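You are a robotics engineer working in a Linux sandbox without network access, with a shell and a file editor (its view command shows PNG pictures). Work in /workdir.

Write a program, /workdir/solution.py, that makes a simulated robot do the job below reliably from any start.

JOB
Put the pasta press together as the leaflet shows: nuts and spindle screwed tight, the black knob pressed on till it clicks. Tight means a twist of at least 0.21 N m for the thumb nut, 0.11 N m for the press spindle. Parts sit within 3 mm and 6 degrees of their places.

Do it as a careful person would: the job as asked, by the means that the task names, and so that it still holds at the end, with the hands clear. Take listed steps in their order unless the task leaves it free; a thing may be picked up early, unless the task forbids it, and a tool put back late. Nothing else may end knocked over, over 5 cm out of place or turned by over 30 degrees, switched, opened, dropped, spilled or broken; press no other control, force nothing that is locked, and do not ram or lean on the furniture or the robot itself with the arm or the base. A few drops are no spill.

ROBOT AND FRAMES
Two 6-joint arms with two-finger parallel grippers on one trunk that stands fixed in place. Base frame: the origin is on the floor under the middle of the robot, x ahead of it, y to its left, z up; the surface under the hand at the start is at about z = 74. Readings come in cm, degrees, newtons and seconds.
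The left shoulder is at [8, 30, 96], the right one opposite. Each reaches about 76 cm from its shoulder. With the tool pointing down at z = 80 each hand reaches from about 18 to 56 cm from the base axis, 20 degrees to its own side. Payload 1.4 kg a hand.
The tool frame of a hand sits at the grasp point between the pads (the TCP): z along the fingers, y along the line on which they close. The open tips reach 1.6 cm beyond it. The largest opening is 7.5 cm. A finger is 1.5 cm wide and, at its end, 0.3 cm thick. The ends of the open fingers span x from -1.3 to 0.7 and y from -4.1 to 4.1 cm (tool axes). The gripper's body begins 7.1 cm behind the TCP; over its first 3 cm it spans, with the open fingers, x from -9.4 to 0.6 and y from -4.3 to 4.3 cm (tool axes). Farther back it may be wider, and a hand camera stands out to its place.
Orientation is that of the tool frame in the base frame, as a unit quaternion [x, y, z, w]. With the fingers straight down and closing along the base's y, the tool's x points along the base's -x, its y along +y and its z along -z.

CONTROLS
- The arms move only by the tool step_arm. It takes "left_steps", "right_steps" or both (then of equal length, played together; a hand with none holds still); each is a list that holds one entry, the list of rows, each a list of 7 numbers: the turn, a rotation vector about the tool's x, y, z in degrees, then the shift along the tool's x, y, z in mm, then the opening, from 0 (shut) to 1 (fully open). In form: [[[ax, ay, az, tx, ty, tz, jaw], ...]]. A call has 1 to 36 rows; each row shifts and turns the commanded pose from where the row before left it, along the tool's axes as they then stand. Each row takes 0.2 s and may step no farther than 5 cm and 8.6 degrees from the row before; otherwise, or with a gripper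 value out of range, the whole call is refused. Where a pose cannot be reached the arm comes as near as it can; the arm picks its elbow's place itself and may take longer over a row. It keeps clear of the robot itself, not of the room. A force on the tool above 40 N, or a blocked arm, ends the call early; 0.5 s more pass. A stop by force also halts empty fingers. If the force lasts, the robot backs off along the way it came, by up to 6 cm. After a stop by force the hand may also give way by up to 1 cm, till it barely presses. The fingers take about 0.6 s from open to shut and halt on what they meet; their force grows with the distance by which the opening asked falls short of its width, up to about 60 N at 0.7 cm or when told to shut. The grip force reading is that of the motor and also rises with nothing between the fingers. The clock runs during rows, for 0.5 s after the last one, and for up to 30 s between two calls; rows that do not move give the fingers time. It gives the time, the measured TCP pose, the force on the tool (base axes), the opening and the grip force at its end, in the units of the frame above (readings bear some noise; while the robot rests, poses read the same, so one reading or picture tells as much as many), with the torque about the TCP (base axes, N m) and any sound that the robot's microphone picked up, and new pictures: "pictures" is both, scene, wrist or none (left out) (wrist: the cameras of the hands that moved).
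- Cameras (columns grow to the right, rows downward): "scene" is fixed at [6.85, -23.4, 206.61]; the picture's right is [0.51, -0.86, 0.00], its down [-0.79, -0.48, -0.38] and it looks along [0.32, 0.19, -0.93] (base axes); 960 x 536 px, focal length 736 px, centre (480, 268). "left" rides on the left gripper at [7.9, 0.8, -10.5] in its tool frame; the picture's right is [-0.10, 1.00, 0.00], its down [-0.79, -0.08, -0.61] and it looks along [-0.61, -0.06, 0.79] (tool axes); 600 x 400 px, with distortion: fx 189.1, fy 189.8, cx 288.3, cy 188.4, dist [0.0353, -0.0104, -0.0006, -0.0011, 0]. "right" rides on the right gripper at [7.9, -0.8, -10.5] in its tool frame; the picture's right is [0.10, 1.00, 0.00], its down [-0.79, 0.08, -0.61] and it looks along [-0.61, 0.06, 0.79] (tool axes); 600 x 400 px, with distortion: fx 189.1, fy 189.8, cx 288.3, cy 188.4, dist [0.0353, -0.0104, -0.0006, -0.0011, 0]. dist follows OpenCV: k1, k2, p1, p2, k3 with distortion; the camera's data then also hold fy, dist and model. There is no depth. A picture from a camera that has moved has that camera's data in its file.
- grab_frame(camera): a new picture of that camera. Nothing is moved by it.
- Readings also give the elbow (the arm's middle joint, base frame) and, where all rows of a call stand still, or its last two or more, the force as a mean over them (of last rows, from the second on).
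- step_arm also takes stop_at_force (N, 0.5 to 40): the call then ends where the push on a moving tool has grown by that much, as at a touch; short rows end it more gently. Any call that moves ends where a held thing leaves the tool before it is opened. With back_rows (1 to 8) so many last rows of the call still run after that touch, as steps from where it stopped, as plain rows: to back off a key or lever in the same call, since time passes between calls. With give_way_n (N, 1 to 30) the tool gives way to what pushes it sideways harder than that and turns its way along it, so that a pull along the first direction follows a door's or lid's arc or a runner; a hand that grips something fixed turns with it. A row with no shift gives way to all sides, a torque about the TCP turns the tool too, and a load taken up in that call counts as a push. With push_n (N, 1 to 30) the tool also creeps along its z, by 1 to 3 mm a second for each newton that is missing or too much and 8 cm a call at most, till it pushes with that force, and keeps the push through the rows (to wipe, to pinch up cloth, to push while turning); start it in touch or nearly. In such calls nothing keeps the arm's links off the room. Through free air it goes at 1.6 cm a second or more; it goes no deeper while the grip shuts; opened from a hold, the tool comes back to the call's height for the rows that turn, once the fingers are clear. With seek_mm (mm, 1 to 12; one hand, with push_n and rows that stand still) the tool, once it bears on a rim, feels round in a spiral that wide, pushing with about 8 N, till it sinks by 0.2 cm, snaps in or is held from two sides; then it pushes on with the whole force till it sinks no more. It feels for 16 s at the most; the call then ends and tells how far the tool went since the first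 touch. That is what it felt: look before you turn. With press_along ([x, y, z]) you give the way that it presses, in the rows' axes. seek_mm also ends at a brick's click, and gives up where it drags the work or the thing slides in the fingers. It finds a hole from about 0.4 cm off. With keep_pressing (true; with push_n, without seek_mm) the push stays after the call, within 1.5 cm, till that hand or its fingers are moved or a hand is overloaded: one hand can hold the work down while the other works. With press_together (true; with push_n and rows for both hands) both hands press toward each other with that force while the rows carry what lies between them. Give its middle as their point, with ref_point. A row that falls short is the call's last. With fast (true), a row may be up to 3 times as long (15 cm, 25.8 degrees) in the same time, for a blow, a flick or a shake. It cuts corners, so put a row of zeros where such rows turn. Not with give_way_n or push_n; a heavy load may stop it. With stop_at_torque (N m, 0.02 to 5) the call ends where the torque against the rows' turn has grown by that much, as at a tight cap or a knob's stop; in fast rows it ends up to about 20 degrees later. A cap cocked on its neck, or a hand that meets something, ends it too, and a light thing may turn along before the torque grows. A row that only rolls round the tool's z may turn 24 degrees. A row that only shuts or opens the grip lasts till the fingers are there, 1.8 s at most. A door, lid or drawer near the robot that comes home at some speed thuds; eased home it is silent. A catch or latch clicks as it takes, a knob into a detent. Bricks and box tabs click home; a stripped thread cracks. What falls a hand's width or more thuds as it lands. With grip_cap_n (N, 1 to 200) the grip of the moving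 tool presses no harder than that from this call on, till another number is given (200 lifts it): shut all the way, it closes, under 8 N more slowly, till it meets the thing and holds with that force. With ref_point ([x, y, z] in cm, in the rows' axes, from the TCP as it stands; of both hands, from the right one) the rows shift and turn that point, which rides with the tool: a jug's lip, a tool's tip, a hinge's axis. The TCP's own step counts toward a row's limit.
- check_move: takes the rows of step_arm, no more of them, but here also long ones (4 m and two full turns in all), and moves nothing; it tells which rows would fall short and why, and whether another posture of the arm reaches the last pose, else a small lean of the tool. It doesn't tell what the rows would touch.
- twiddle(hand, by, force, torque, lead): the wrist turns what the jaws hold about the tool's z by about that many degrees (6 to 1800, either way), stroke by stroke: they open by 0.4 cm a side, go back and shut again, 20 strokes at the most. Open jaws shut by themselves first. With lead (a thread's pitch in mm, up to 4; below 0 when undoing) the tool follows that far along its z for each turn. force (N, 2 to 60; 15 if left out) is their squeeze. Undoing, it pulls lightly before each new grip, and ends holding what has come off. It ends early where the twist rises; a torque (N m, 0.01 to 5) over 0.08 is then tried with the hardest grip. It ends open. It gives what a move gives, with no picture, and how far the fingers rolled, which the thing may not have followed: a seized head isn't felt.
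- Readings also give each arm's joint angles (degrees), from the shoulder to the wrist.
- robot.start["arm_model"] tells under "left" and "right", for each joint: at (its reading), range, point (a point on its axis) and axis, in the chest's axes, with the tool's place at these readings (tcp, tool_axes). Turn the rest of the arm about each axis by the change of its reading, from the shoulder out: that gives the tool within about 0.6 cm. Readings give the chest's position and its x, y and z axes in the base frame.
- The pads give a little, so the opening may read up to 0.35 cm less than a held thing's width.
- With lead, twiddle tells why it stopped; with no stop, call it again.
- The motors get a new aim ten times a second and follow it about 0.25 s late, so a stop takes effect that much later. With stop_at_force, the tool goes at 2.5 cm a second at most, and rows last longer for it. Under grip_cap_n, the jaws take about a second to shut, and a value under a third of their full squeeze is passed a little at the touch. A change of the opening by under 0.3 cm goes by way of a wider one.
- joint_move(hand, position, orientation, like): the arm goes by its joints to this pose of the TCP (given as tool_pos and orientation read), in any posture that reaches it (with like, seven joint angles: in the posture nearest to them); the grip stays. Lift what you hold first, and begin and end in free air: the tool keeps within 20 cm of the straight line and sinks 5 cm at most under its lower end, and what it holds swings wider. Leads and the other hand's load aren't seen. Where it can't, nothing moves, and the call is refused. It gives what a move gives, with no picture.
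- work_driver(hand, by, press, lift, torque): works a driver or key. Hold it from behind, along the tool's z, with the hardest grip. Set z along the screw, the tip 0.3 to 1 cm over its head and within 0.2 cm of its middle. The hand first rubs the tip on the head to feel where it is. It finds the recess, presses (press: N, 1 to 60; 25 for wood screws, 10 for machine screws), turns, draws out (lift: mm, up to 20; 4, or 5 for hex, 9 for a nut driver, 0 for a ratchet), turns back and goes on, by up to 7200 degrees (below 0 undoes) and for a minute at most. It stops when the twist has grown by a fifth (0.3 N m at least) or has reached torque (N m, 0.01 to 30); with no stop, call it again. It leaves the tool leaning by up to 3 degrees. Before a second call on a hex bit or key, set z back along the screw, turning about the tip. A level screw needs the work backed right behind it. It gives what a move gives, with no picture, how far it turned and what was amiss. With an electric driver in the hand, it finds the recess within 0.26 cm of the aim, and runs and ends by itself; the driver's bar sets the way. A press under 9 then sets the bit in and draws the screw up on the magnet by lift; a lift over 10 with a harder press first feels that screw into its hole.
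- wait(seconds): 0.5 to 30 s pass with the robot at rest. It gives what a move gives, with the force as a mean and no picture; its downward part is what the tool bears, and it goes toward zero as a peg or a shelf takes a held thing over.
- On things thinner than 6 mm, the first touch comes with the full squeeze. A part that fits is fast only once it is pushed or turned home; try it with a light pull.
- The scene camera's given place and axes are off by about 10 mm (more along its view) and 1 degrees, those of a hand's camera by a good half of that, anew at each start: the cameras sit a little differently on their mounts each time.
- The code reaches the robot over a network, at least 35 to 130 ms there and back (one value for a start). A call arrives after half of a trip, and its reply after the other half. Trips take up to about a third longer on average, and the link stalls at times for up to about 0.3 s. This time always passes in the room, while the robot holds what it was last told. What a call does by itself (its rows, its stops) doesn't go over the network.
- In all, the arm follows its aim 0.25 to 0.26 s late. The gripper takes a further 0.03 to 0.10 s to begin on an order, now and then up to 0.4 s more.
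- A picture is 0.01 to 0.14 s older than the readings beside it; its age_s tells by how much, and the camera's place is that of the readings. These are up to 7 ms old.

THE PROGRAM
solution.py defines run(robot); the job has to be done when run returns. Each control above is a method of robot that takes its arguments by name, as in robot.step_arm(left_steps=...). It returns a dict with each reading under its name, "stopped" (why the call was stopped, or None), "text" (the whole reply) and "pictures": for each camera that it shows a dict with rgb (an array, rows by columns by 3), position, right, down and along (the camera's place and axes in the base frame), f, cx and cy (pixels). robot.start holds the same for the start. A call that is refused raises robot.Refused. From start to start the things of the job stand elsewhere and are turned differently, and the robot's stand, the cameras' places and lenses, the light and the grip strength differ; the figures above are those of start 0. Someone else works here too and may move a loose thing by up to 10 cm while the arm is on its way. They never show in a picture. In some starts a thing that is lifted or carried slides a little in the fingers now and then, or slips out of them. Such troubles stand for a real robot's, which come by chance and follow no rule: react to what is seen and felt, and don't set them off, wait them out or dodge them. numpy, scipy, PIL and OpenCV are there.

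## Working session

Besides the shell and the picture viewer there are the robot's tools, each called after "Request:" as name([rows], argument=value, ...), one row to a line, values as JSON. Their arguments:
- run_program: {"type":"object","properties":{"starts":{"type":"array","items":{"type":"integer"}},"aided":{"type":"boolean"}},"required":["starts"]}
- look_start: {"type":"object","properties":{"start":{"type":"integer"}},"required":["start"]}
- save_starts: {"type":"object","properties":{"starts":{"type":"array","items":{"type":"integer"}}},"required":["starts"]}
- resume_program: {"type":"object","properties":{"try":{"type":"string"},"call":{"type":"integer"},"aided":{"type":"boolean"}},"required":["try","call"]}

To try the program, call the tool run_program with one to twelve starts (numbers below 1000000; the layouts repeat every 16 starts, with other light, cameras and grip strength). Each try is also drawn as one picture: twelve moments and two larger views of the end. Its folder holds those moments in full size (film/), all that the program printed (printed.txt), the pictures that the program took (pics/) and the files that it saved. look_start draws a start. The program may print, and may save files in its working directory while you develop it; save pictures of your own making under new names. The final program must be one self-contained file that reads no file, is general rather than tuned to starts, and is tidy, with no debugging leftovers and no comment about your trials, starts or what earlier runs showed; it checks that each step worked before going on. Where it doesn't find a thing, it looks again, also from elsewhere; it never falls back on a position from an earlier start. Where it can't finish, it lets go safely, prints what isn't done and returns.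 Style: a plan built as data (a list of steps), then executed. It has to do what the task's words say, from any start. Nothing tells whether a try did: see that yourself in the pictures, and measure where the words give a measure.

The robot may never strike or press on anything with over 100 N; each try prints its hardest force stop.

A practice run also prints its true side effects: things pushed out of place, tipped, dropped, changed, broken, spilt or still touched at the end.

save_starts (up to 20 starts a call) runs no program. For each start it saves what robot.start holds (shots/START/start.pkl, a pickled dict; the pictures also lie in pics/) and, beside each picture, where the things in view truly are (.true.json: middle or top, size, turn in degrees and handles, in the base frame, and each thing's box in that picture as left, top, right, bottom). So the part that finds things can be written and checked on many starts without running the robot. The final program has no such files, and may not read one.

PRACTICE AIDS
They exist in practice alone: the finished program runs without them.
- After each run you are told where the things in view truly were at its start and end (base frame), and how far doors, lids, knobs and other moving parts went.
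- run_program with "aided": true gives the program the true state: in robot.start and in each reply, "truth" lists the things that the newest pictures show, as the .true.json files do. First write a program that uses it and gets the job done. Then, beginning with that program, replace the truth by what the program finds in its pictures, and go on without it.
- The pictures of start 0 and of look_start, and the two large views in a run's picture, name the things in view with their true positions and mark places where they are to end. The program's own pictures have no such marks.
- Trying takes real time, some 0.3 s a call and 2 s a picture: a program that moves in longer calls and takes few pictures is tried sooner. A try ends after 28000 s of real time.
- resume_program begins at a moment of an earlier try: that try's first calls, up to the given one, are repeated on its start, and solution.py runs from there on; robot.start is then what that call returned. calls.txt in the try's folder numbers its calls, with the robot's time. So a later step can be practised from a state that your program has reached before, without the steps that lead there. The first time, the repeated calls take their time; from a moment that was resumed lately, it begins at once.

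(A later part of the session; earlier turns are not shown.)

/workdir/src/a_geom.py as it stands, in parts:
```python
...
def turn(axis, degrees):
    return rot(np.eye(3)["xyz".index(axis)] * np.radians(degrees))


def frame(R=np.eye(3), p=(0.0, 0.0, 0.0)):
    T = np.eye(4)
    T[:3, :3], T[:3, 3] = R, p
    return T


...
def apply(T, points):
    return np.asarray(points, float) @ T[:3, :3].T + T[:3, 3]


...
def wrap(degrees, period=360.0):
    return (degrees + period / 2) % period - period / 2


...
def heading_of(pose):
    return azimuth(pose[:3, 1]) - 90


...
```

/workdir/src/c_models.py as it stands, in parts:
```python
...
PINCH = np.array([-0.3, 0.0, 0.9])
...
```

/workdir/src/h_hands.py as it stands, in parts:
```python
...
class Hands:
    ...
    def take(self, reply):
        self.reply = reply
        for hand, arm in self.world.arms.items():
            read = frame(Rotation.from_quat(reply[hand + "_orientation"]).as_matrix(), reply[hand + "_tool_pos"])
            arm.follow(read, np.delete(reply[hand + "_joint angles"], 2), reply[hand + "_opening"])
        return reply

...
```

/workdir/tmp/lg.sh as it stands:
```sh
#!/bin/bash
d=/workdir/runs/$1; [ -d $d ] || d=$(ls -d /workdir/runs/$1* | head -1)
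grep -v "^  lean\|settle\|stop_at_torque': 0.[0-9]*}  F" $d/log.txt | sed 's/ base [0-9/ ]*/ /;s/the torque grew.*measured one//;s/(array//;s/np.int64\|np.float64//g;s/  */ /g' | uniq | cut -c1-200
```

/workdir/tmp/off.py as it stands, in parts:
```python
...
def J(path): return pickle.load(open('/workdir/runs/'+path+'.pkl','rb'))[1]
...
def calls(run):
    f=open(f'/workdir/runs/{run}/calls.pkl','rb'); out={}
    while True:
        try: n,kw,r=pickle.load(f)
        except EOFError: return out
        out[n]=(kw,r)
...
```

```bash
cd /workdir && for s in 32 33 40 42 43 46; do echo "-- $s"; tmp/lg.sh 028_start$s | sed -n '/== 8/,/== 11/p' | grep -E "==|look|stroke" | tail -17 | sed 's/look nut.*true/ /' | cut -c1-130 | awk '/^ #/{printf "%s%s ", $1,"="$NF; next}{print ""; print}' | grep -v '^$'; echo; done; cat > tmp/path.py <<'E'
exec(open('/workdir/tmp/off.py').read())
run,sk,h,a,b,y=sys.argv[1:7]; C=calls(run); e=J(run+'/'+sk); w=e.world
for n in range(int(a),int(b)+1):
    kw,r=C[n]; e.hands.take(r); T=w.arms[h].tool.pose; p=apply(T,PINCH)-[0,float(y),0]; H=heading_of(T)
    F,M=np.array(r[h+'_contact_force']),np.array(r[h+'_ft_torque'])
    print(n,'H %.1f lean %.1f roll %.1f'%(H,np.degrees(np.arccos(-T[2,2])),np.degrees(T[2,1])),turn('z',-H)@p,'op',r[h+'_opening'],r[h+'_grip_force'],'F',turn('z',-H)@F,'tw %.2f'%(M[2]+np.cross((T[:3,3]-[0,float(y),0])/100,F)[2]),(r['stopped'] or '')[:60])
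E
python tmp/path.py 028_start42 s11 right 533 541 -5.2; python tmp/path.py 028_start33 s11 right 534 543 -5.2
```

```text
-- 32
 stroke 16.09 0.08 [0.2]
#460=-84.0 
 stroke 16.07 0.09 [0.41 0.42]
#468=165.0 
== 9 tighten the left nut
#475=162.0 #477=162.0 
 stroke 15.98 0.07 [0.34 0.35 0.08 0.26 0.89 1.01]
#489=162.0 
== 10 try the right nut again
#496=165.0 #498=165.0 
 stroke 16.03 0.09 [ 0.09 0.08 -0.04 0.07 0.03 0.15 0.01 -0.17 -0.04 -0.04 -0.04 0.03 0. 0.02 -0.01 -0.02 0.04 0.02 -0.03 0.02 -0.
#538=39.0 
 stroke 16.03 0.09 [0.05 0.02 0.45 0.54]
#548=38.0 
== 11 set the spindle in the yoke

-- 33
 stroke 16.04 0.07 [0.18]
#462=45.0 
 stroke 16.0 0.07 [0.09 0.28 0.16 0.15 0.28 0.3 0.36 0.37 0.28 0.3 0.33 0.31 0.35 0.46 0.38 0.27 0.14 0.07 0.26 0.36 0.3 0.31 0.36
#493=-48.0 
== 9 tighten the left nut
#500=144.0 #502=144.0 
 stroke 15.98 0.06 [0.22 0.19 0.17 0.1 0.23 0.22 0.17 0.18 0.25 0.23 0.24 0.24 0.23 0.2 0.25 0.86 0.75]
#525=142.0 
== 10 try the right nut again
#532=-48.0 #534=-48.0 
 stroke 15.98 0.07 [-0.08 0.44 0.21 0.3 -0.03 0.03 0.03 0.06 0.04 0.02 0.01 0.08 0.04 0.02 0.03 0.1 0.04 0.13 0.13 0.17 0.17 0.04 
#566=-39.0 
 stroke 15.97 0.07 [0.13 0.02 0.2 0.39 0.33 0.44 0.41]
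#579=-53.0 
== 11 set the spindle in the yoke

-- 40
 stroke 16.08 0.07 [0.06]
#688=44.0 
 stroke 16.04 0.07 [0.08]
#695=-76.0 
 stroke 16.03 0.07 [0.13 0.12 0.13 0.27 0.45 0.3 0.45 0.42]
#709=-122.0 
== 9 tighten the left nut
#716=-119.0 #718=-119.0 
 stroke 16.0 0.08 [0.17 0.13 0.15 0.16 0.35 0.25 0.26 0.29 0.32 0.38 0.42 0.54]
#736=-165.0 
== 10 try the right nut again
#743=-122.0 #745=-122.0 
 stroke 16.02 0.07 [0.38 0.87 0.94]
#754=-123.0 
== 11 set the spindle in the yoke

-- 42
 stroke 16.06 0.08 [-0.01 0.03 -0.01]
#491=54.0 
 stroke 16.03 0.08 [0.08 0.09 0.12 0.16 0.23 0.55 0.53]
#504=-13.0 
== 9 tighten the left nut
#511=128.0 #513=128.0 
 stroke 15.97 0.06 [0.18 0.1 0.28 0.42 0.86]
#524=128.0 
== 10 try the right nut again
#531=-13.0 #533=-13.0 
 stroke 16.01 0.08 [-0.08 0.03 0.27 -0.03 0.04 0.05 0.04 0.09 0.04 0.09 0.08 0.08 0.07 0.09 0.06 0.1 0.09 0.13 0.11 0.17]
#559=-13.0 
 stroke 16.01 0.08 [0.62 0.48]
#567=-14.0 
== 11 set the spindle in the yoke

-- 43
 stroke 16.04 0.07 [0.07]
#472=45.0 
 stroke 16.01 0.07 [ 0.1 0.02 0.02 0.04 0.02 0.06 0.08 0.08 0.05 0.06 0.01 -0.01 0.07 0.02 0.04 0.04 0.08]
#495=-72.0 
 stroke 15.99 0.07 [0.1 0.08 0.13 0.06 0.1 0.18 0.19 0.36 0.45 0.5 ]
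#511=-115.0 
== 9 tighten the left nut
#518=-104.0 #520=-104.0 
 stroke 15.99 0.06 [0.13 0.13 0.09 0.09 0.19 0.17 0.25 0.21 0.4 0.29 0.38 0.33 0.34 0.32 0.35 0.2 0.04 0.33 0.44 0.48]
#546=-164.0 
== 10 try the right nut again
#553=-115.0 #555=-115.0 
 stroke 16.0 0.07 [0.74 0.79]
#563=-119.0 
== 11 set the spindle in the yoke

-- 46
 stroke 16.03 0.07 [0.07 0.06 0.06 0.09]
#492=34.0 
 stroke 16.0 0.07 [0.04 0.1 0.05 0.07 0.11 0.13 0.09 0.08 0.08 0.13 0.09 0.1 0.1 0.07 0.09 0.17 0.1 0.1 0.18 0.11 0.22 0.26 0.12]
#521=-81.0 
 stroke 16.0 0.07 [0.06 0.14 0.16 0.15 0.17 0.22 0.23 0.29 0.51 0.38 0.45 0.47]
#539=-117.0 
== 9 tighten the left nut
#546=-142.0 #548=-142.0 
 stroke 15.99 0.07 [0.07 0.24 0.46 0.74]
#558=-144.0 
== 10 try the right nut again
#565=-117.0 #567=-117.0 
 stroke 16.0 0.07 [0.5 0.53]
#575=-122.0 
== 11 set the spindle in the yoke

533 H 83.9 lean 39.7 roll 0.7 [-0.08  0.58 18.2 ] op 4.59 0.1 F [ 1.1  -0.89  0.5 ] tw -0.01 
534 H 83.8 lean 39.8 roll 0.4 [-0.16  0.52 17.2 ] op 4.59 0.1 F [ 0.36 -0.56  0.8 ] tw 0.01 
535 H 83.7 lean 39.9 roll -0.8 [-0.13  0.05 17.19] op 2.88 49.9 F [ 1.6   0.08 -0.1 ] tw 0.02 
536 H 81.6 lean 40.1 roll -1.5 [-0.07  0.13 17.2 ] op 2.88 50.1 F [-0.05  1.   -2.8 ] tw -0.08 stopped in row 2 (right hand): the torque grew by the amount
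537 H 49.2 lean 39.0 roll -1.9 [-0.88  0.13 17.2 ] op 2.7 50.2 F [ 0.06 -0.22  0.5 ] tw 0.03 stopped in row 9 (right hand): the torque grew by the amount
538 H 41.0 lean 38.7 roll -2.5 [-1.06  0.09 17.19] op 2.67 50.5 F [-0.38 -0.59  2.6 ] tw 0.27 
539 H 38.4 lean 34.8 roll -1.7 [-2.69  0.68 16.33] op 0.0 36.2 F [-0.55  1.08 -0.6 ] tw -0.03 stopped in row 2 (right hand): the held thing left the tool;
540 H 33.7 lean 34.7 roll -1.9 [-2.63  0.65 16.32] op 0.0 36.5 F [ 0.61 -0.53 -0.1 ] tw 0.04 
541 H 28.8 lean 34.5 roll -2.0 [-2.68  0.63 16.18] op 0.0 36.6 F [-0.96 -0.5   0.2 ] tw 0.05 
534 H 84.8 lean 40.0 roll -0.4 [-0.27  0.12 18.87] op 4.59 0.0 F [ 0.72 -2.44  0.8 ] tw 0.04 
535 H 84.8 lean 40.1 roll -0.5 [-0.18  0.15 17.85] op 4.59 0.1 F [0.53 0.75 0.8 ] tw 0.01 
536 H 84.9 lean 40.1 roll -0.7 [-0.23  0.05 17.81] op 2.86 59.8 F [ 0.43 -0.36  1.8 ] tw 0.00 
537 H 80.4 lean 40.1 roll -1.4 [-0.43  0.17 17.9 ] op 2.72 59.4 F [ 0.58 -1.02  0.5 ] tw -0.08 
538 H 77.0 lean 40.2 roll -2.4 [-0.48  0.24 17.96] op 2.66 59.8 F [ 1.86 -4.5   0.7 ] tw 0.44 
539 H 73.9 lean 40.5 roll -3.8 [-0.62  0.21 17.97] op 2.63 60.2 F [ 1.89 -2.58  0.1 ] tw 0.21 
540 H 71.0 lean 41.2 roll -5.1 [-0.69  0.2  17.98] op 2.63 59.7 F [ 2.36 -1.94 -1.  ] tw 0.30 
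541 H 66.6 lean 41.6 roll -5.8 [-1.22  0.25 18.76] op 0.0 45.7 F [-1.16  0.15 -0.6 ] tw -0.03 stopped in row 2 (right hand): the held thing left the tool;
542 H 61.9 lean 40.5 roll -5.1 [-1.42  0.48 18.35] op 0.0 46.3 F [ 1.08 -1.81  0.9 ] tw 0.03 
543 H 57.1 lean 39.8 roll -4.7 [-1.57  0.62 18.07] op 0.0 45.9 F [ 1.31 -1.65  0.5 ] tw 0.03 
```

```bash
cd /workdir && for s in 32 33 40 42 43 46; do echo "-- $s"; for k in 5 7; do tmp/lg.sh 028_start$s | sed -n "/== $k /,/== $((k+1)) /p" | grep "look" | tail -3 | awk '{printf "%s ", $NF}'; echo -n "| ";  tmp/lg.sh 028_start$s | sed -n "/== $((k+1)) /,/== $((k+2)) /p" | grep "look" | sed 's/.*look nut \[ *[-0-9.]* *[-0-9.]* *\([0-9.]*\) *\].*true.* \([-0-9.]*\)$/\2@\1/' | tr '\n' ' '; echo; done; done; python tmp/path.py 028_start32 s9 right 459 467 -5.2;  python tmp/path.py 028_start32 s11 right 497 547 -5.2 | awk 'NR<16 || NR>38'
```

```text
-- 32
-31.0 -31.0 -31.0 | -31.0@16.74 -31.0@16.73 -142.0@16.7 -111.0@16.58 -87.0@16.48 -68.0@16.39 -41.0@16.31 -22.0@16.21 3.0@16.11 -111.0@16.07 161.0@16.03 
-88.0 -88.0 -88.0 | -88.0@16.72 -88.0@16.7 152.0@16.64 150.0@16.49 150.0@16.36 149.0@16.25 150.0@16.18 -84.0@16.11 165.0@16.09 
-- 33
-138.0 -138.0 -138.0 | -138.0@16.74 -138.0@16.73 107.0@16.69 107.0@16.57 108.0@16.44 108.0@16.37 107.0@16.27 108.0@16.14 -14.0@16.11 -135.0@16.06 144.0@16.03 
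-65.0 -66.0 -66.0 | -66.0@16.7 -66.0@16.7 173.0@16.66 167.0@16.54 166.0@16.42 165.0@16.3 166.0@16.19 -75.0@16.12 165.0@16.08 45.0@16.04 -48.0@16.02 
-- 40
-144.0 -144.0 -144.0 | -144.0@16.73 -144.0@16.73 97.0@16.68 93.0@16.54 90.0@16.42 90.0@16.34 91.0@16.24 90.0@16.1 -27.0@16.06 -89.0@16.05 -119.0@16.04 
-74.0 -74.0 -74.0 | -74.0@16.74 -74.0@16.74 165.0@16.7 165.0@16.58 166.0@16.47 165.0@16.36 165.0@16.24 165.0@16.12 44.0@16.08 -76.0@16.04 -122.0@16.03 
-- 42
-87.0 -87.0 -87.0 | -87.0@16.74 -87.0@16.74 167.0@16.71 -145.0@16.61 -99.0@16.52 -53.0@16.45 -8.0@16.36 36.0@16.26 83.0@16.16 -126.0@16.08 128.0@16.04 
-75.0 -76.0 -76.0 | -76.0@16.71 -76.0@16.7 165.0@16.66 164.0@16.52 165.0@16.38 164.0@16.26 165.0@16.17 -74.0@16.12 168.0@16.1 54.0@16.07 -13.0@16.05 
-- 43
-143.0 -143.0 -143.0 | -143.0@16.74 -143.0@16.74 102.0@16.7 109.0@16.58 125.0@16.45 137.0@16.36 153.0@16.24 166.0@16.12 51.0@16.09 -67.0@16.05 -104.0@16.03 
-67.0 -66.0 -66.0 | -66.0@16.72 -66.0@16.72 172.0@16.68 172.0@16.56 168.0@16.44 167.0@16.33 166.0@16.21 165.0@16.08 45.0@16.05 -72.0@16. -115.0@15.99 
-- 46
-102.0 -102.0 -102.0 | -102.0@16.75 -102.0@16.75 144.0@16.71 154.0@16.58 169.0@16.46 -177.0@16.38 -163.0@16.26 -150.0@16.15 95.0@16.11 -25.0@16.08 -142.0@16.04 
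-89.0 -89.0 -89.0 | -89.0@16.72 -89.0@16.71 151.0@16.68 151.0@16.55 151.0@16.43 150.0@16.31 150.0@16.19 -90.0@16.11 151.0@16.07 34.0@16.04 -81.0@16.01 -117.0@16. 
459 H 85.0 lean 39.9 roll -0.0 [-0.16  0.01 17.22] op 4.18 0.1 F [-1.81  3.46 -0.6 ] tw -0.04 
460 H 85.0 lean 39.9 roll -0.0 [-0.16  0.01 17.23] op 4.18 0.1 F [0.35 2.94 0.2 ] tw -0.02 
461 H 85.2 lean 39.9 roll -0.1 [ 0.    0.02 17.3 ] op 4.18 0.1 F [ 0.53 -1.56  0.8 ] tw 0.04 
462 H 84.9 lean 39.9 roll -0.4 [-0.03  0.1  17.3 ] op 2.84 59.6 F [ 0.53  0.85 -0.8 ] tw -0.05 
463 H -34.2 lean 39.3 roll -1.1 [-0.13 -0.15 17.03] op 2.68 51.4 F [ 0.89 -2.9   0.6 ] tw 0.41 
464 H -37.6 lean 39.0 roll -1.2 [-0.1  -0.17 17.01] op 2.68 52.0 F [-0.07 -4.34  0.5 ] tw 0.42 
465 H -37.4 lean 39.0 roll -1.0 [-0.08 -0.17 17.12] op 2.68 51.6 F [0.29 1.6  2.5 ] tw 0.04 
466 H -37.3 lean 39.3 roll -1.2 [-0.01 -0.2  17.12] op 4.18 0.2 F [0.21 1.54 0.4 ] tw -0.02 
467 H 84.7 lean 39.9 roll -0.3 [-0.14  0.06 17.34] op 4.18 0.0 F [-0.69  2.04 -1.1 ] tw -0.04 
497 H 84.7 lean 39.6 roll -0.0 [-0.01  0.16 18.47] op 4.56 0.1 F [ 0.56 -1.76 -0.3 ] tw 0.02 
498 H 84.7 lean 39.6 roll -0.0 [-0.01  0.16 18.48] op 4.56 0.1 F [ 1.08 -1.91 -0.3 ] tw -0.02 
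499 H 84.7 lean 39.9 roll -0.1 [-0.08  0.14 17.77] op 4.56 0.0 F [-0.22  2.39  0.5 ] tw -0.03 
500 H 84.7 lean 40.2 roll -0.4 [-0.06  0.   17.71] op 2.84 59.8 F [-0.35 -0.53  2.2 ] tw 0.00 
501 H 14.7 lean 40.0 roll -0.9 [-0.09 -0.02 17.61] op 2.84 60.4 F [ 0.19 -0.46  2.6 ] tw 0.09 stopped in row 16 (right hand): the torque grew by the amoun
502 H 6.6 lean 39.9 roll -1.0 [-0.07 -0.02 17.62] op 2.84 59.9 F [-0.84 -0.31  1.8 ] tw 0.08 stopped in row 3 (right hand): the torque grew by the amount
503 H 2.8 lean 39.4 roll -1.1 [-0.01 -0.07 17.59] op 2.84 59.7 F [0.36 1.28 3.2 ] tw -0.04 stopped in row 3 (right hand): the torque grew by the amount
504 H -0.6 lean 39.3 roll -1.3 [ 0.03 -0.05 17.59] op 2.8 59.7 F [ 0.4 -0.4  2.4] tw 0.07 stopped in row 3 (right hand): the torque grew by the amount
505 H -2.4 lean 38.8 roll -1.5 [ 0.14 -0.06 17.59] op 2.76 59.3 F [0.29 0.31 2.1 ] tw 0.03 stopped in row 3 (right hand): the torque grew by the amount
506 H -5.2 lean 38.5 roll -1.8 [ 0.19 -0.07 17.59] op 2.72 60.0 F [ 0.61 -0.05  2.9 ] tw 0.15 stopped in row 3 (right hand): the torque grew by the amount
507 H -7.3 lean 38.6 roll -2.0 [ 0.23 -0.06 17.59] op 2.68 60.4 F [-0.55  1.14  3.1 ] tw 0.01 stopped in row 3 (right hand): the torque grew by the amount
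508 H -9.2 lean 38.3 roll -1.9 [ 0.3  -0.12 17.59] op 2.68 60.3 F [-0.04  1.51  1.4 ] tw -0.17 stopped in row 3 (right hand): the torque grew by the amount
509 H -11.2 lean 38.1 roll -2.4 [ 0.26 -0.07 17.57] op 2.68 59.9 F [0.71 1.57 2.8 ] tw -0.04 stopped in row 3 (right hand): the torque grew by the amount
510 H -12.7 lean 37.8 roll -2.5 [ 0.29 -0.07 17.57] op 2.68 59.5 F [-0.52  0.5   2.3 ] tw -0.04 stopped in row 2 (right hand): the torque grew by the amount
511 H -15.0 lean 37.3 roll -3.0 [ 0.29 -0.08 17.58] op 2.68 60.2 F [-0.81  0.71  1.8 ] tw -0.04 stopped in row 2 (right hand): the torque grew by the amount
535 H -31.0 lean 29.5 roll -8.4 [ 0.36  0.03 17.58] op 2.72 60.1 F [1.41 2.13 1.6 ] tw 0.08 
536 H -31.0 lean 29.5 roll -8.4 [ 0.39  0.   17.57] op 4.22 0.0 F [0.33 0.43 0.5 ] tw -0.01 
537 H 84.3 lean 39.8 roll 0.2 [-0.07  0.11 17.36] op 4.22 0.1 F [-0.26  3.59 -1.2 ] tw -0.07 
538 H 84.2 lean 39.7 roll 0.1 [-0.13  0.03 17.36] op 4.22 0.0 F [ 0.16  1.42 -0.7 ] tw -0.01 
539 H 83.9 lean 40.0 roll -0.0 [-0.13  0.14 17.12] op 4.22 0.0 F [ 1.27 -2.48  0.8 ] tw 0.04 
540 H 83.9 lean 40.0 roll -0.4 [-0.18  0.03 17.11] op 2.9 59.8 F [-0.59  0.84 -0.2 ] tw -0.02 
541 H 71.9 lean 39.8 roll -0.2 [-0.31  0.18 17.04] op 2.8 60.0 F [ 0.02 -1.36  1.7 ] tw 0.06 
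542 H 66.7 lean 39.9 roll -0.0 [-0.43  0.2  17.02] op 2.72 60.0 F [ 0.63 -1.47  2.7 ] tw 0.02 
543 H 62.6 lean 40.2 roll -0.8 [-0.38  0.19 16.95] op 2.68 60.2 F [-0.06 -1.83  2.2 ] tw 0.45 
544 H 59.6 lean 40.4 roll -1.6 [-0.45  0.15 16.98] op 2.7 60.3 F [ 0.9  -2.14  2.1 ] tw 0.54 
545 H 59.8 lean 40.6 roll -1.6 [-0.46  0.13 16.98] op 2.7 60.2 F [-0.13 -0.77  0.7 ] tw 0.11 
546 H 59.6 lean 40.6 roll -1.7 [-0.45  0.1  16.97] op 4.2 0.1 F [0.78 0.46 0.6 ] tw 0.00 
547 H 84.1 lean 39.6 roll 0.1 [-0.2   0.03 17.26] op 4.2 0.1 F [-0.51  2.96 -0.5 ] tw -0.08 
```

```bash
cd /workdir && for s in 32 33 40 42 43 46; do echo -n "$s: "; grep -E "^== |torque grew" runs/028_start$s/log.txt | awk '/^==/{printf "[%s] ",$2; next}{printf "%s ",$1}'; echo; tmp/lg.sh 028_start$s | sed -n "/== 12 /,/== 13 /p" | grep "look" | sed 's/.*look spindle \[ *[-0-9.]* *[-0-9.]* *\([0-9.]*\) *\] \[[^]]*\] \([0-9/]* [0-9/]*\).*true.* \([-0-9.]*\)$/\3@\1(\2)/' | tr '\n' ' '; echo; done; cat > tmp/dr.py <<'E'
exec(open('/workdir/tmp/off.py').read())
import re
for s in (32,33,40,42,43,46):
    run=f'028_start{s}'; C=calls(run); sv={a:int(b) for a,b in re.findall(r'SAVED (\w+) call (\d+)',open(f'/workdir/runs/{run}/log.txt').read())}; out=[]
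    for k,h in ((6,'left'),(8,'right'),(12,'right')):
        H=lambda n:heading_of(frame(Rotation.from_quat(C[n][1][h+'_orientation']).as_matrix()))
        out.append(round(sum(wrap(H(n-1)-H(n)) for n in range(sv[f's{k}']+1,sv[f's{k+1}']) if 'stop_at_torque' in C[n][0])))
    print(s,out,[round(C[sv[f's{k+1}']][1]['time_s']-C[sv[f's{k}']][1]['time_s']) for k in range(1,16)])
E
python tmp/dr.py
```

```text
32: [0] [1] [2] [3] [4] [5] [6] [7] [8] #448 #449 [9] [10] #501 #502 #503 #504 #505 #506 #507 #508 #509 #510 #511 #512 #513 #514 #515 #516 #517 #518 #519 #520 #521 #522 #523 #524 #525 #526 #527 #528 #529 #530 #531 #532 #533 #534 [11] [12] [13] [14] [15] 
-49.0@12.6(36/49 66/94) -49.0@12.59(30/45 78/96) -169.0@12.51(24/41 81/104) -170.0@12.3(26/35 72/95) -170.0@12.1(21/39 69/90) -169.0@11.93(22/36 77/94) -169.0@11.72(23/37 70/86) -49.0@11.59(25/36 72/94) -169.0@11.52(27/42 67/89) 72.0@11.45(24/38 69/90) -44.0@11.38(28/41 65/81) -48.0@11.38(26/40 63/84) 
33: [0] [1] [2] [3] [4] [5] [6] [7] [8] [9] #505 #506 #507 #508 #509 #510 #511 #512 #513 #514 #515 #516 #517 #518 #519 [10] [11] [12] [13] [14] [15] 
-49.0@12.57(45/54 78/91) -49.0@12.58(49/54 80/105) -169.0@12.52(32/49 72/104) -172.0@12.33(31/44 67/99) -173.0@12.13(31/45 73/101) -175.0@11.92(36/46 68/98) -178.0@11.71(39/49 69/93) -60.0@11.58(35/45 72/100) 179.0@11.52(38/54 73/99) 58.0@11.46(37/52 69/95) -49.0@11.4(33/52 65/93) 
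40: [0] [1] [2] [3] [4] [5] [6] [7] [8] [9] [10] [11] [12] [13] [14] [15] 
-50.0@12.59(35/41 65/89) -50.0@12.6(29/34 73/98) -170.0@12.53(26/35 79/101) -170.0@12.32(22/36 81/101) -171.0@12.12(20/30 74/98) -173.0@11.92(19/31 75/95) -174.0@11.72(26/32 81/99) -54.0@11.56(21/31 80/97) -175.0@11.5(19/30 83/97) 70.0@11.44(17/35 74/89) -46.0@11.38(16/37 74/89) -50.0@11.37(22/39 64/87) 
42: [0] [1] [2] [3] [4] [5] [6] [7] [8] #485 #486 #487 #494 #495 #496 #497 #498 [9] #517 #518 #519 [10] #536 #537 [11] [12] [13] [14] [15] 
-50.0@12.57(30/41 64/95) -50.0@12.56(24/38 72/99) -171.0@12.48(18/34 74/96) -173.0@12.3(19/35 78/97) -176.0@12.1(23/35 72/94) -178.0@11.91(18/32 65/92) 178.0@11.71(22/35 69/89) -64.0@11.57(23/36 62/92) 175.0@11.51(25/38 62/88) 59.0@11.44(25/39 66/85) -50.0@11.39(22/38 58/81) 
43: [0] [1] [2] [3] [4] [5] [6] [7] [8] [9] [10] [11] [12] [13] [14] [15] 
-50.0@12.58(38/46 62/94) -50.0@12.58(32/40 71/99) -170.0@12.51(24/36 74/90) -172.0@12.31(27/36 76/93) -173.0@12.13(20/35 71/91) -174.0@11.94(15/29 72/90) -175.0@11.72(16/33 73/87) -56.0@11.59(15/34 72/93) -177.0@11.53(17/31 77/90) 63.0@11.46(19/36 67/90) -50.0@11.4(19/37 66/88) 
46: [0] [1] [2] [3] [4] [5] [6] [7] [8] [9] [10] [11] [12] [13] [14] [15] 
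-49.0@12.58(36/45 74/92) -49.0@12.58(29/39 84/102) -168.0@12.51(21/37 91/103) -169.0@12.31(24/35 86/99) -169.0@12.13(21/34 85/99) -170.0@11.94(21/32 87/96) -170.0@11.73(21/33 84/96) -49.0@11.59(23/35 87/106) -168.0@11.53(23/35 86/108) 71.0@11.46(18/35 82/100) -46.0@11.4(21/36 85/98) -49.0@11.4(20/36 83/94) 
32 [2305, 1924, 2163] [120, 82, 80, 55, 68, 314, 65, 271, 29, 77, 61, 332, 94, 92, 14]
33 [2255, 2161, 2161] [113, 76, 89, 63, 56, 306, 65, 314, 42, 68, 76, 319, 89, 81, 13]
40 [2146, 2214, 2162] [168, 78, 91, 125, 527, 305, 115, 315, 38, 26, 67, 344, 93, 80, 18]
42 [2320, 2148, 2162] [132, 88, 92, 79, 73, 337, 52, 323, 32, 64, 737, 343, 92, 105, 15]
43 [2123, 2201, 2160] [166, 71, 78, 59, 74, 292, 52, 324, 45, 25, 61, 314, 96, 86, 14]
46 [2197, 2201, 2167] [188, 76, 92, 64, 62, 306, 66, 340, 30, 27, 59, 337, 85, 74, 14]
```

```bash
cd /workdir && python tmp/path.py 028_start32 s9 right 439 458 -5.2 | grep -v "op 4"; grep -E "#448 " runs/028_start32/log.txt | cut -c1-250; python tmp/path.py 028_start42 s9 right 470 501 -5.2 | grep -v "op 4"; python tmp/path.py 028_start33 s10 left 503 523 5.2 | grep -v "op 4"
```

```text
440 H 84.4 lean 39.9 roll 0.5 [-0.01  0.1  17.5 ] op 2.88 60.0 F [-1.03  1.31  0.  ] tw -0.03 
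441 H -35.9 lean 38.9 roll -0.0 [-0.15 -0.16 17.26] op 2.88 60.3 F [-1.03 -6.42 -0.6 ] tw 0.27 
442 H -36.0 lean 38.9 roll 0.1 [-0.11 -0.19 17.34] op 2.88 60.5 F [-0.71 -0.89 -1.  ] tw 0.07 
447 H 83.9 lean 39.6 roll -0.2 [-0.2   0.14 17.64] op 2.68 59.7 F [ 1.17 -1.48  0.4 ] tw 0.04 
448 H 26.8 lean 39.2 roll -1.2 [-0.35 -0.   17.41] op 2.68 59.9 F [-1.52 -0.57  1.  ] tw 0.05 stopped in row 15 (right hand): the torque grew by the amoun
449 H 24.1 lean 38.9 roll -1.3 [-0.34 -0.01 17.4 ] op 2.68 59.7 F [-1.25 -0.1   2.5 ] tw -0.05 stopped in row 3 (right hand): the torque grew by the amount
450 H -35.2 lean 38.4 roll -1.7 [-0.31 -0.15 17.25] op 2.68 59.4 F [-0.09 -4.72 -0.3 ] tw 0.29 
451 H -35.2 lean 38.4 roll -1.7 [-0.24 -0.2  17.32] op 2.68 59.6 F [0.4  1.51 1.2 ] tw 0.06 
455 H 84.7 lean 40.0 roll 0.1 [-0.02  0.11 17.33] op 2.88 59.7 F [ 0.15 -2.7   0.6 ] tw 0.04 
456 H -34.2 lean 39.2 roll -0.3 [-0.1  -0.16 16.96] op 2.88 59.8 F [ 0.11 -2.47  0.6 ] tw 0.20 
457 H -34.3 lean 39.2 roll -0.4 [-0.05 -0.15 17.03] op 2.88 60.6 F [-0.05 -0.28  0.3 ] tw 0.13 
  #448 {'stop_at_torque': 0.7} stopped in row 15 (right hand): the torque grew by the amount asked; the commanded pose is now the measured one F [-1.1, -1.2, 1.0] M [0.13, -0.08, 0.04] op 2.68
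470 H 84.2 lean 39.9 roll 0.2 [ 0.12  0.05 17.47] op 2.88 50.1 F [-1.51  1.96  0.1 ] tw -0.03 
471 H -35.9 lean 39.0 roll 0.1 [ 0.03 -0.11 17.23] op 2.88 49.9 F [-0.46 -4.65 -0.3 ] tw 0.13 
472 H -36.1 lean 38.9 roll 0.1 [ 0.08 -0.12 17.28] op 2.88 49.8 F [ 0.49 -1.01  1.3 ] tw 0.09 
477 H 83.8 lean 39.9 roll -0.5 [-0.14  0.   17.45] op 2.7 50.0 F [ 1.62 -1.94  0.4 ] tw 0.06 
478 H -35.6 lean 39.3 roll -0.5 [-0.06 -0.12 17.09] op 2.7 49.5 F [ 0.06 -4.38  0.4 ] tw 0.31 
479 H -35.5 lean 39.4 roll -0.5 [ 0.   -0.15 17.13] op 2.7 50.2 F [-0.63  1.4   2.  ] tw 0.04 
484 H 83.8 lean 39.7 roll -0.4 [-0.15  0.01 17.37] op 2.88 50.1 F [ 1.61 -1.84 -0.7 ] tw 0.07 
485 H -22.0 lean 38.8 roll -0.6 [-0.07 -0.12 17.08] op 2.88 50.4 F [0.38 1.99 2.2 ] tw -0.01 stopped in row 23 (right hand): the torque grew by the amoun
486 H -30.2 lean 38.1 roll -0.8 [-0.04 -0.13 17.09] op 2.88 50.0 F [-1.04  0.79  2.  ] tw 0.03 stopped in row 3 (right hand): the torque grew by the amount
487 H -32.2 lean 37.7 roll -1.1 [-0.04 -0.13 17.11] op 2.91 49.6 F [-0.78  1.99  3.3 ] tw -0.01 stopped in row 2 (right hand): the torque grew by the amount
488 H -32.2 lean 37.7 roll -1.1 [-0.04 -0.13 17.11] op 2.91 49.9 F [0.43 1.57 1.8 ] tw -0.02 
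493 H 84.3 lean 40.0 roll -0.5 [-0.03  0.02 17.35] op 2.79 50.0 F [ 1.95 -3.42  0.9 ] tw 0.02 
494 H 69.5 lean 41.0 roll -1.7 [ 0.25  0.17 17.22] op 2.7 49.9 F [-0.46  0.36  0.3 ] tw 0.08 stopped in row 5 (right hand): the torque grew by the amount
495 H 53.4 lean 41.0 roll -2.2 [ 0.22  0.16 17.18] op 2.7 50.2 F [ 0.98 -1.14 -0.6 ] tw 0.10 stopped in row 5 (right hand): the torque grew by the amount
496 H 36.9 lean 41.1 roll -2.6 [ 0.17  0.11 17.11] op 2.73 49.8 F [-2.08 -0.94 -0.6 ] tw 0.12 stopped in row 5 (right hand): the torque grew by the amount
497 H 26.1 lean 40.5 roll -2.8 [ 0.19  0.05 17.09] op 2.73 49.8 F [-0.62 -0.14  1.9 ] tw 0.16 stopped in row 4 (right hand): the torque grew by the amount
498 H 8.4 lean 39.7 roll -3.0 [ 0.2   0.01 17.03] op 2.76 49.8 F [-0.33 -0.86  3.6 ] tw 0.23 stopped in row 6 (right hand): the torque grew by the amount
499 H -17.3 lean 38.4 roll -3.5 [-0.11 -0.06 16.93] op 2.94 50.0 F [-0.21 -4.04  1.2 ] tw 0.55 
500 H -21.3 lean 37.8 roll -3.6 [-0.23 -0.06 16.89] op 2.91 50.1 F [-0.64 -3.58  1.3 ] tw 0.53 
501 H -21.4 lean 37.7 roll -3.5 [-0.2  -0.06 16.95] op 2.91 49.8 F [-0.97 -3.82  0.4 ] tw 0.25 
504 H 26.3 lean 40.0 roll -0.3 [ 0.08  0.06 17.26] op 2.74 60.5 F [ 0.59 -1.74 -0.1 ] tw 0.23 
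505 H 25.3 lean 40.8 roll -1.6 [ 0.19  0.16 17.23] op 2.77 59.9 F [0.27 0.1  0.1 ] tw 0.22 stopped in row 2 (left hand): the torque grew by the amount 
506 H 24.8 lean 41.1 roll -2.2 [ 0.14  0.15 17.23] op 2.77 60.1 F [-0.92  3.73  0.8 ] tw 0.19 stopped in row 2 (left hand): the torque grew by the amount 
507 H 24.5 lean 41.4 roll -2.8 [ 0.11  0.19 17.27] op 2.77 59.6 F [-0.09  2.46 -0.1 ] tw 0.17 stopped in row 2 (left hand): the torque grew by the amount 
508 H 24.0 lean 41.9 roll -3.4 [ 0.06  0.17 17.28] op 2.8 60.0 F [-0.75  2.74 -0.3 ] tw 0.10 stopped in row 2 (left hand): the torque grew by the amount 
509 H 23.5 lean 42.3 roll -3.9 [ 0.05  0.2  17.29] op 2.8 60.1 F [-0.9  1.7 -0.7] tw 0.23 stopped in row 2 (left hand): the torque grew by the amount 
510 H 23.0 lean 42.9 roll -4.6 [ 0.02  0.22 17.3 ] op 2.8 59.7 F [-0.71  0.63 -0.1 ] tw 0.22 stopped in row 2 (left hand): the torque grew by the amount 
511 H 22.7 lean 43.2 roll -5.1 [-0.04  0.23 17.32] op 2.8 59.7 F [-0.61  1.12  0.1 ] tw 0.17 stopped in row 2 (left hand): the torque grew by the amount 
512 H 22.5 lean 43.7 roll -5.7 [-0.11  0.22 17.33] op 2.8 59.8 F [ 0.14  1.13 -0.5 ] tw 0.18 stopped in row 2 (left hand): the torque grew by the amount 
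513 H 22.1 lean 44.0 roll -6.6 [-0.17  0.22 17.34] op 2.8 59.7 F [-1.63  0.77  0.1 ] tw 0.25 stopped in row 2 (left hand): the torque grew by the amount 
514 H 21.3 lean 44.5 roll -7.4 [-0.21  0.23 17.35] op 2.8 60.2 F [-0.83  1.18 -0.3 ] tw 0.23 stopped in row 2 (left hand): the torque grew by the amount 
515 H 21.1 lean 44.7 roll -7.9 [-0.24  0.22 17.35] op 2.8 60.4 F [0.43 1.66 0.2 ] tw 0.24 stopped in row 2 (left hand): the torque grew by the amount 
516 H 20.0 lean 45.2 roll -8.8 [-0.24  0.23 17.33] op 2.83 60.1 F [ 0.27  0.44 -0.1 ] tw 0.24 stopped in row 2 (left hand): the torque grew by the amount 
517 H 19.6 lean 45.6 roll -9.5 [-0.27  0.23 17.34] op 2.83 59.8 F [-0.4   0.36 -0.5 ] tw 0.23 stopped in row 2 (left hand): the torque grew by the amount 
518 H 18.3 lean 45.9 roll -10.5 [-0.31  0.26 17.36] op 2.86 60.3 F [-0.44 -0.06 -0.3 ] tw 0.20 stopped in row 2 (left hand): the torque grew by the amount 
519 H 16.7 lean 46.4 roll -11.7 [-0.38  0.24 17.37] op 2.86 60.0 F [-0.28 -0.23  0.7 ] tw 0.25 stopped in row 2 (left hand): the torque grew by the amount 
520 H 14.2 lean 46.2 roll -12.4 [-0.43  0.22 17.38] op 2.86 60.5 F [-0.86 -3.81  2.2 ] tw 0.86 
521 H 11.7 lean 45.9 roll -13.1 [-0.52  0.24 17.44] op 2.88 59.4 F [ 0.66 -3.71  1.4 ] tw 0.75 
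522 H 11.8 lean 46.0 roll -13.1 [-0.53  0.25 17.43] op 2.88 59.7 F [ 0.35  0.23 -0.2 ] tw 0.24 
```

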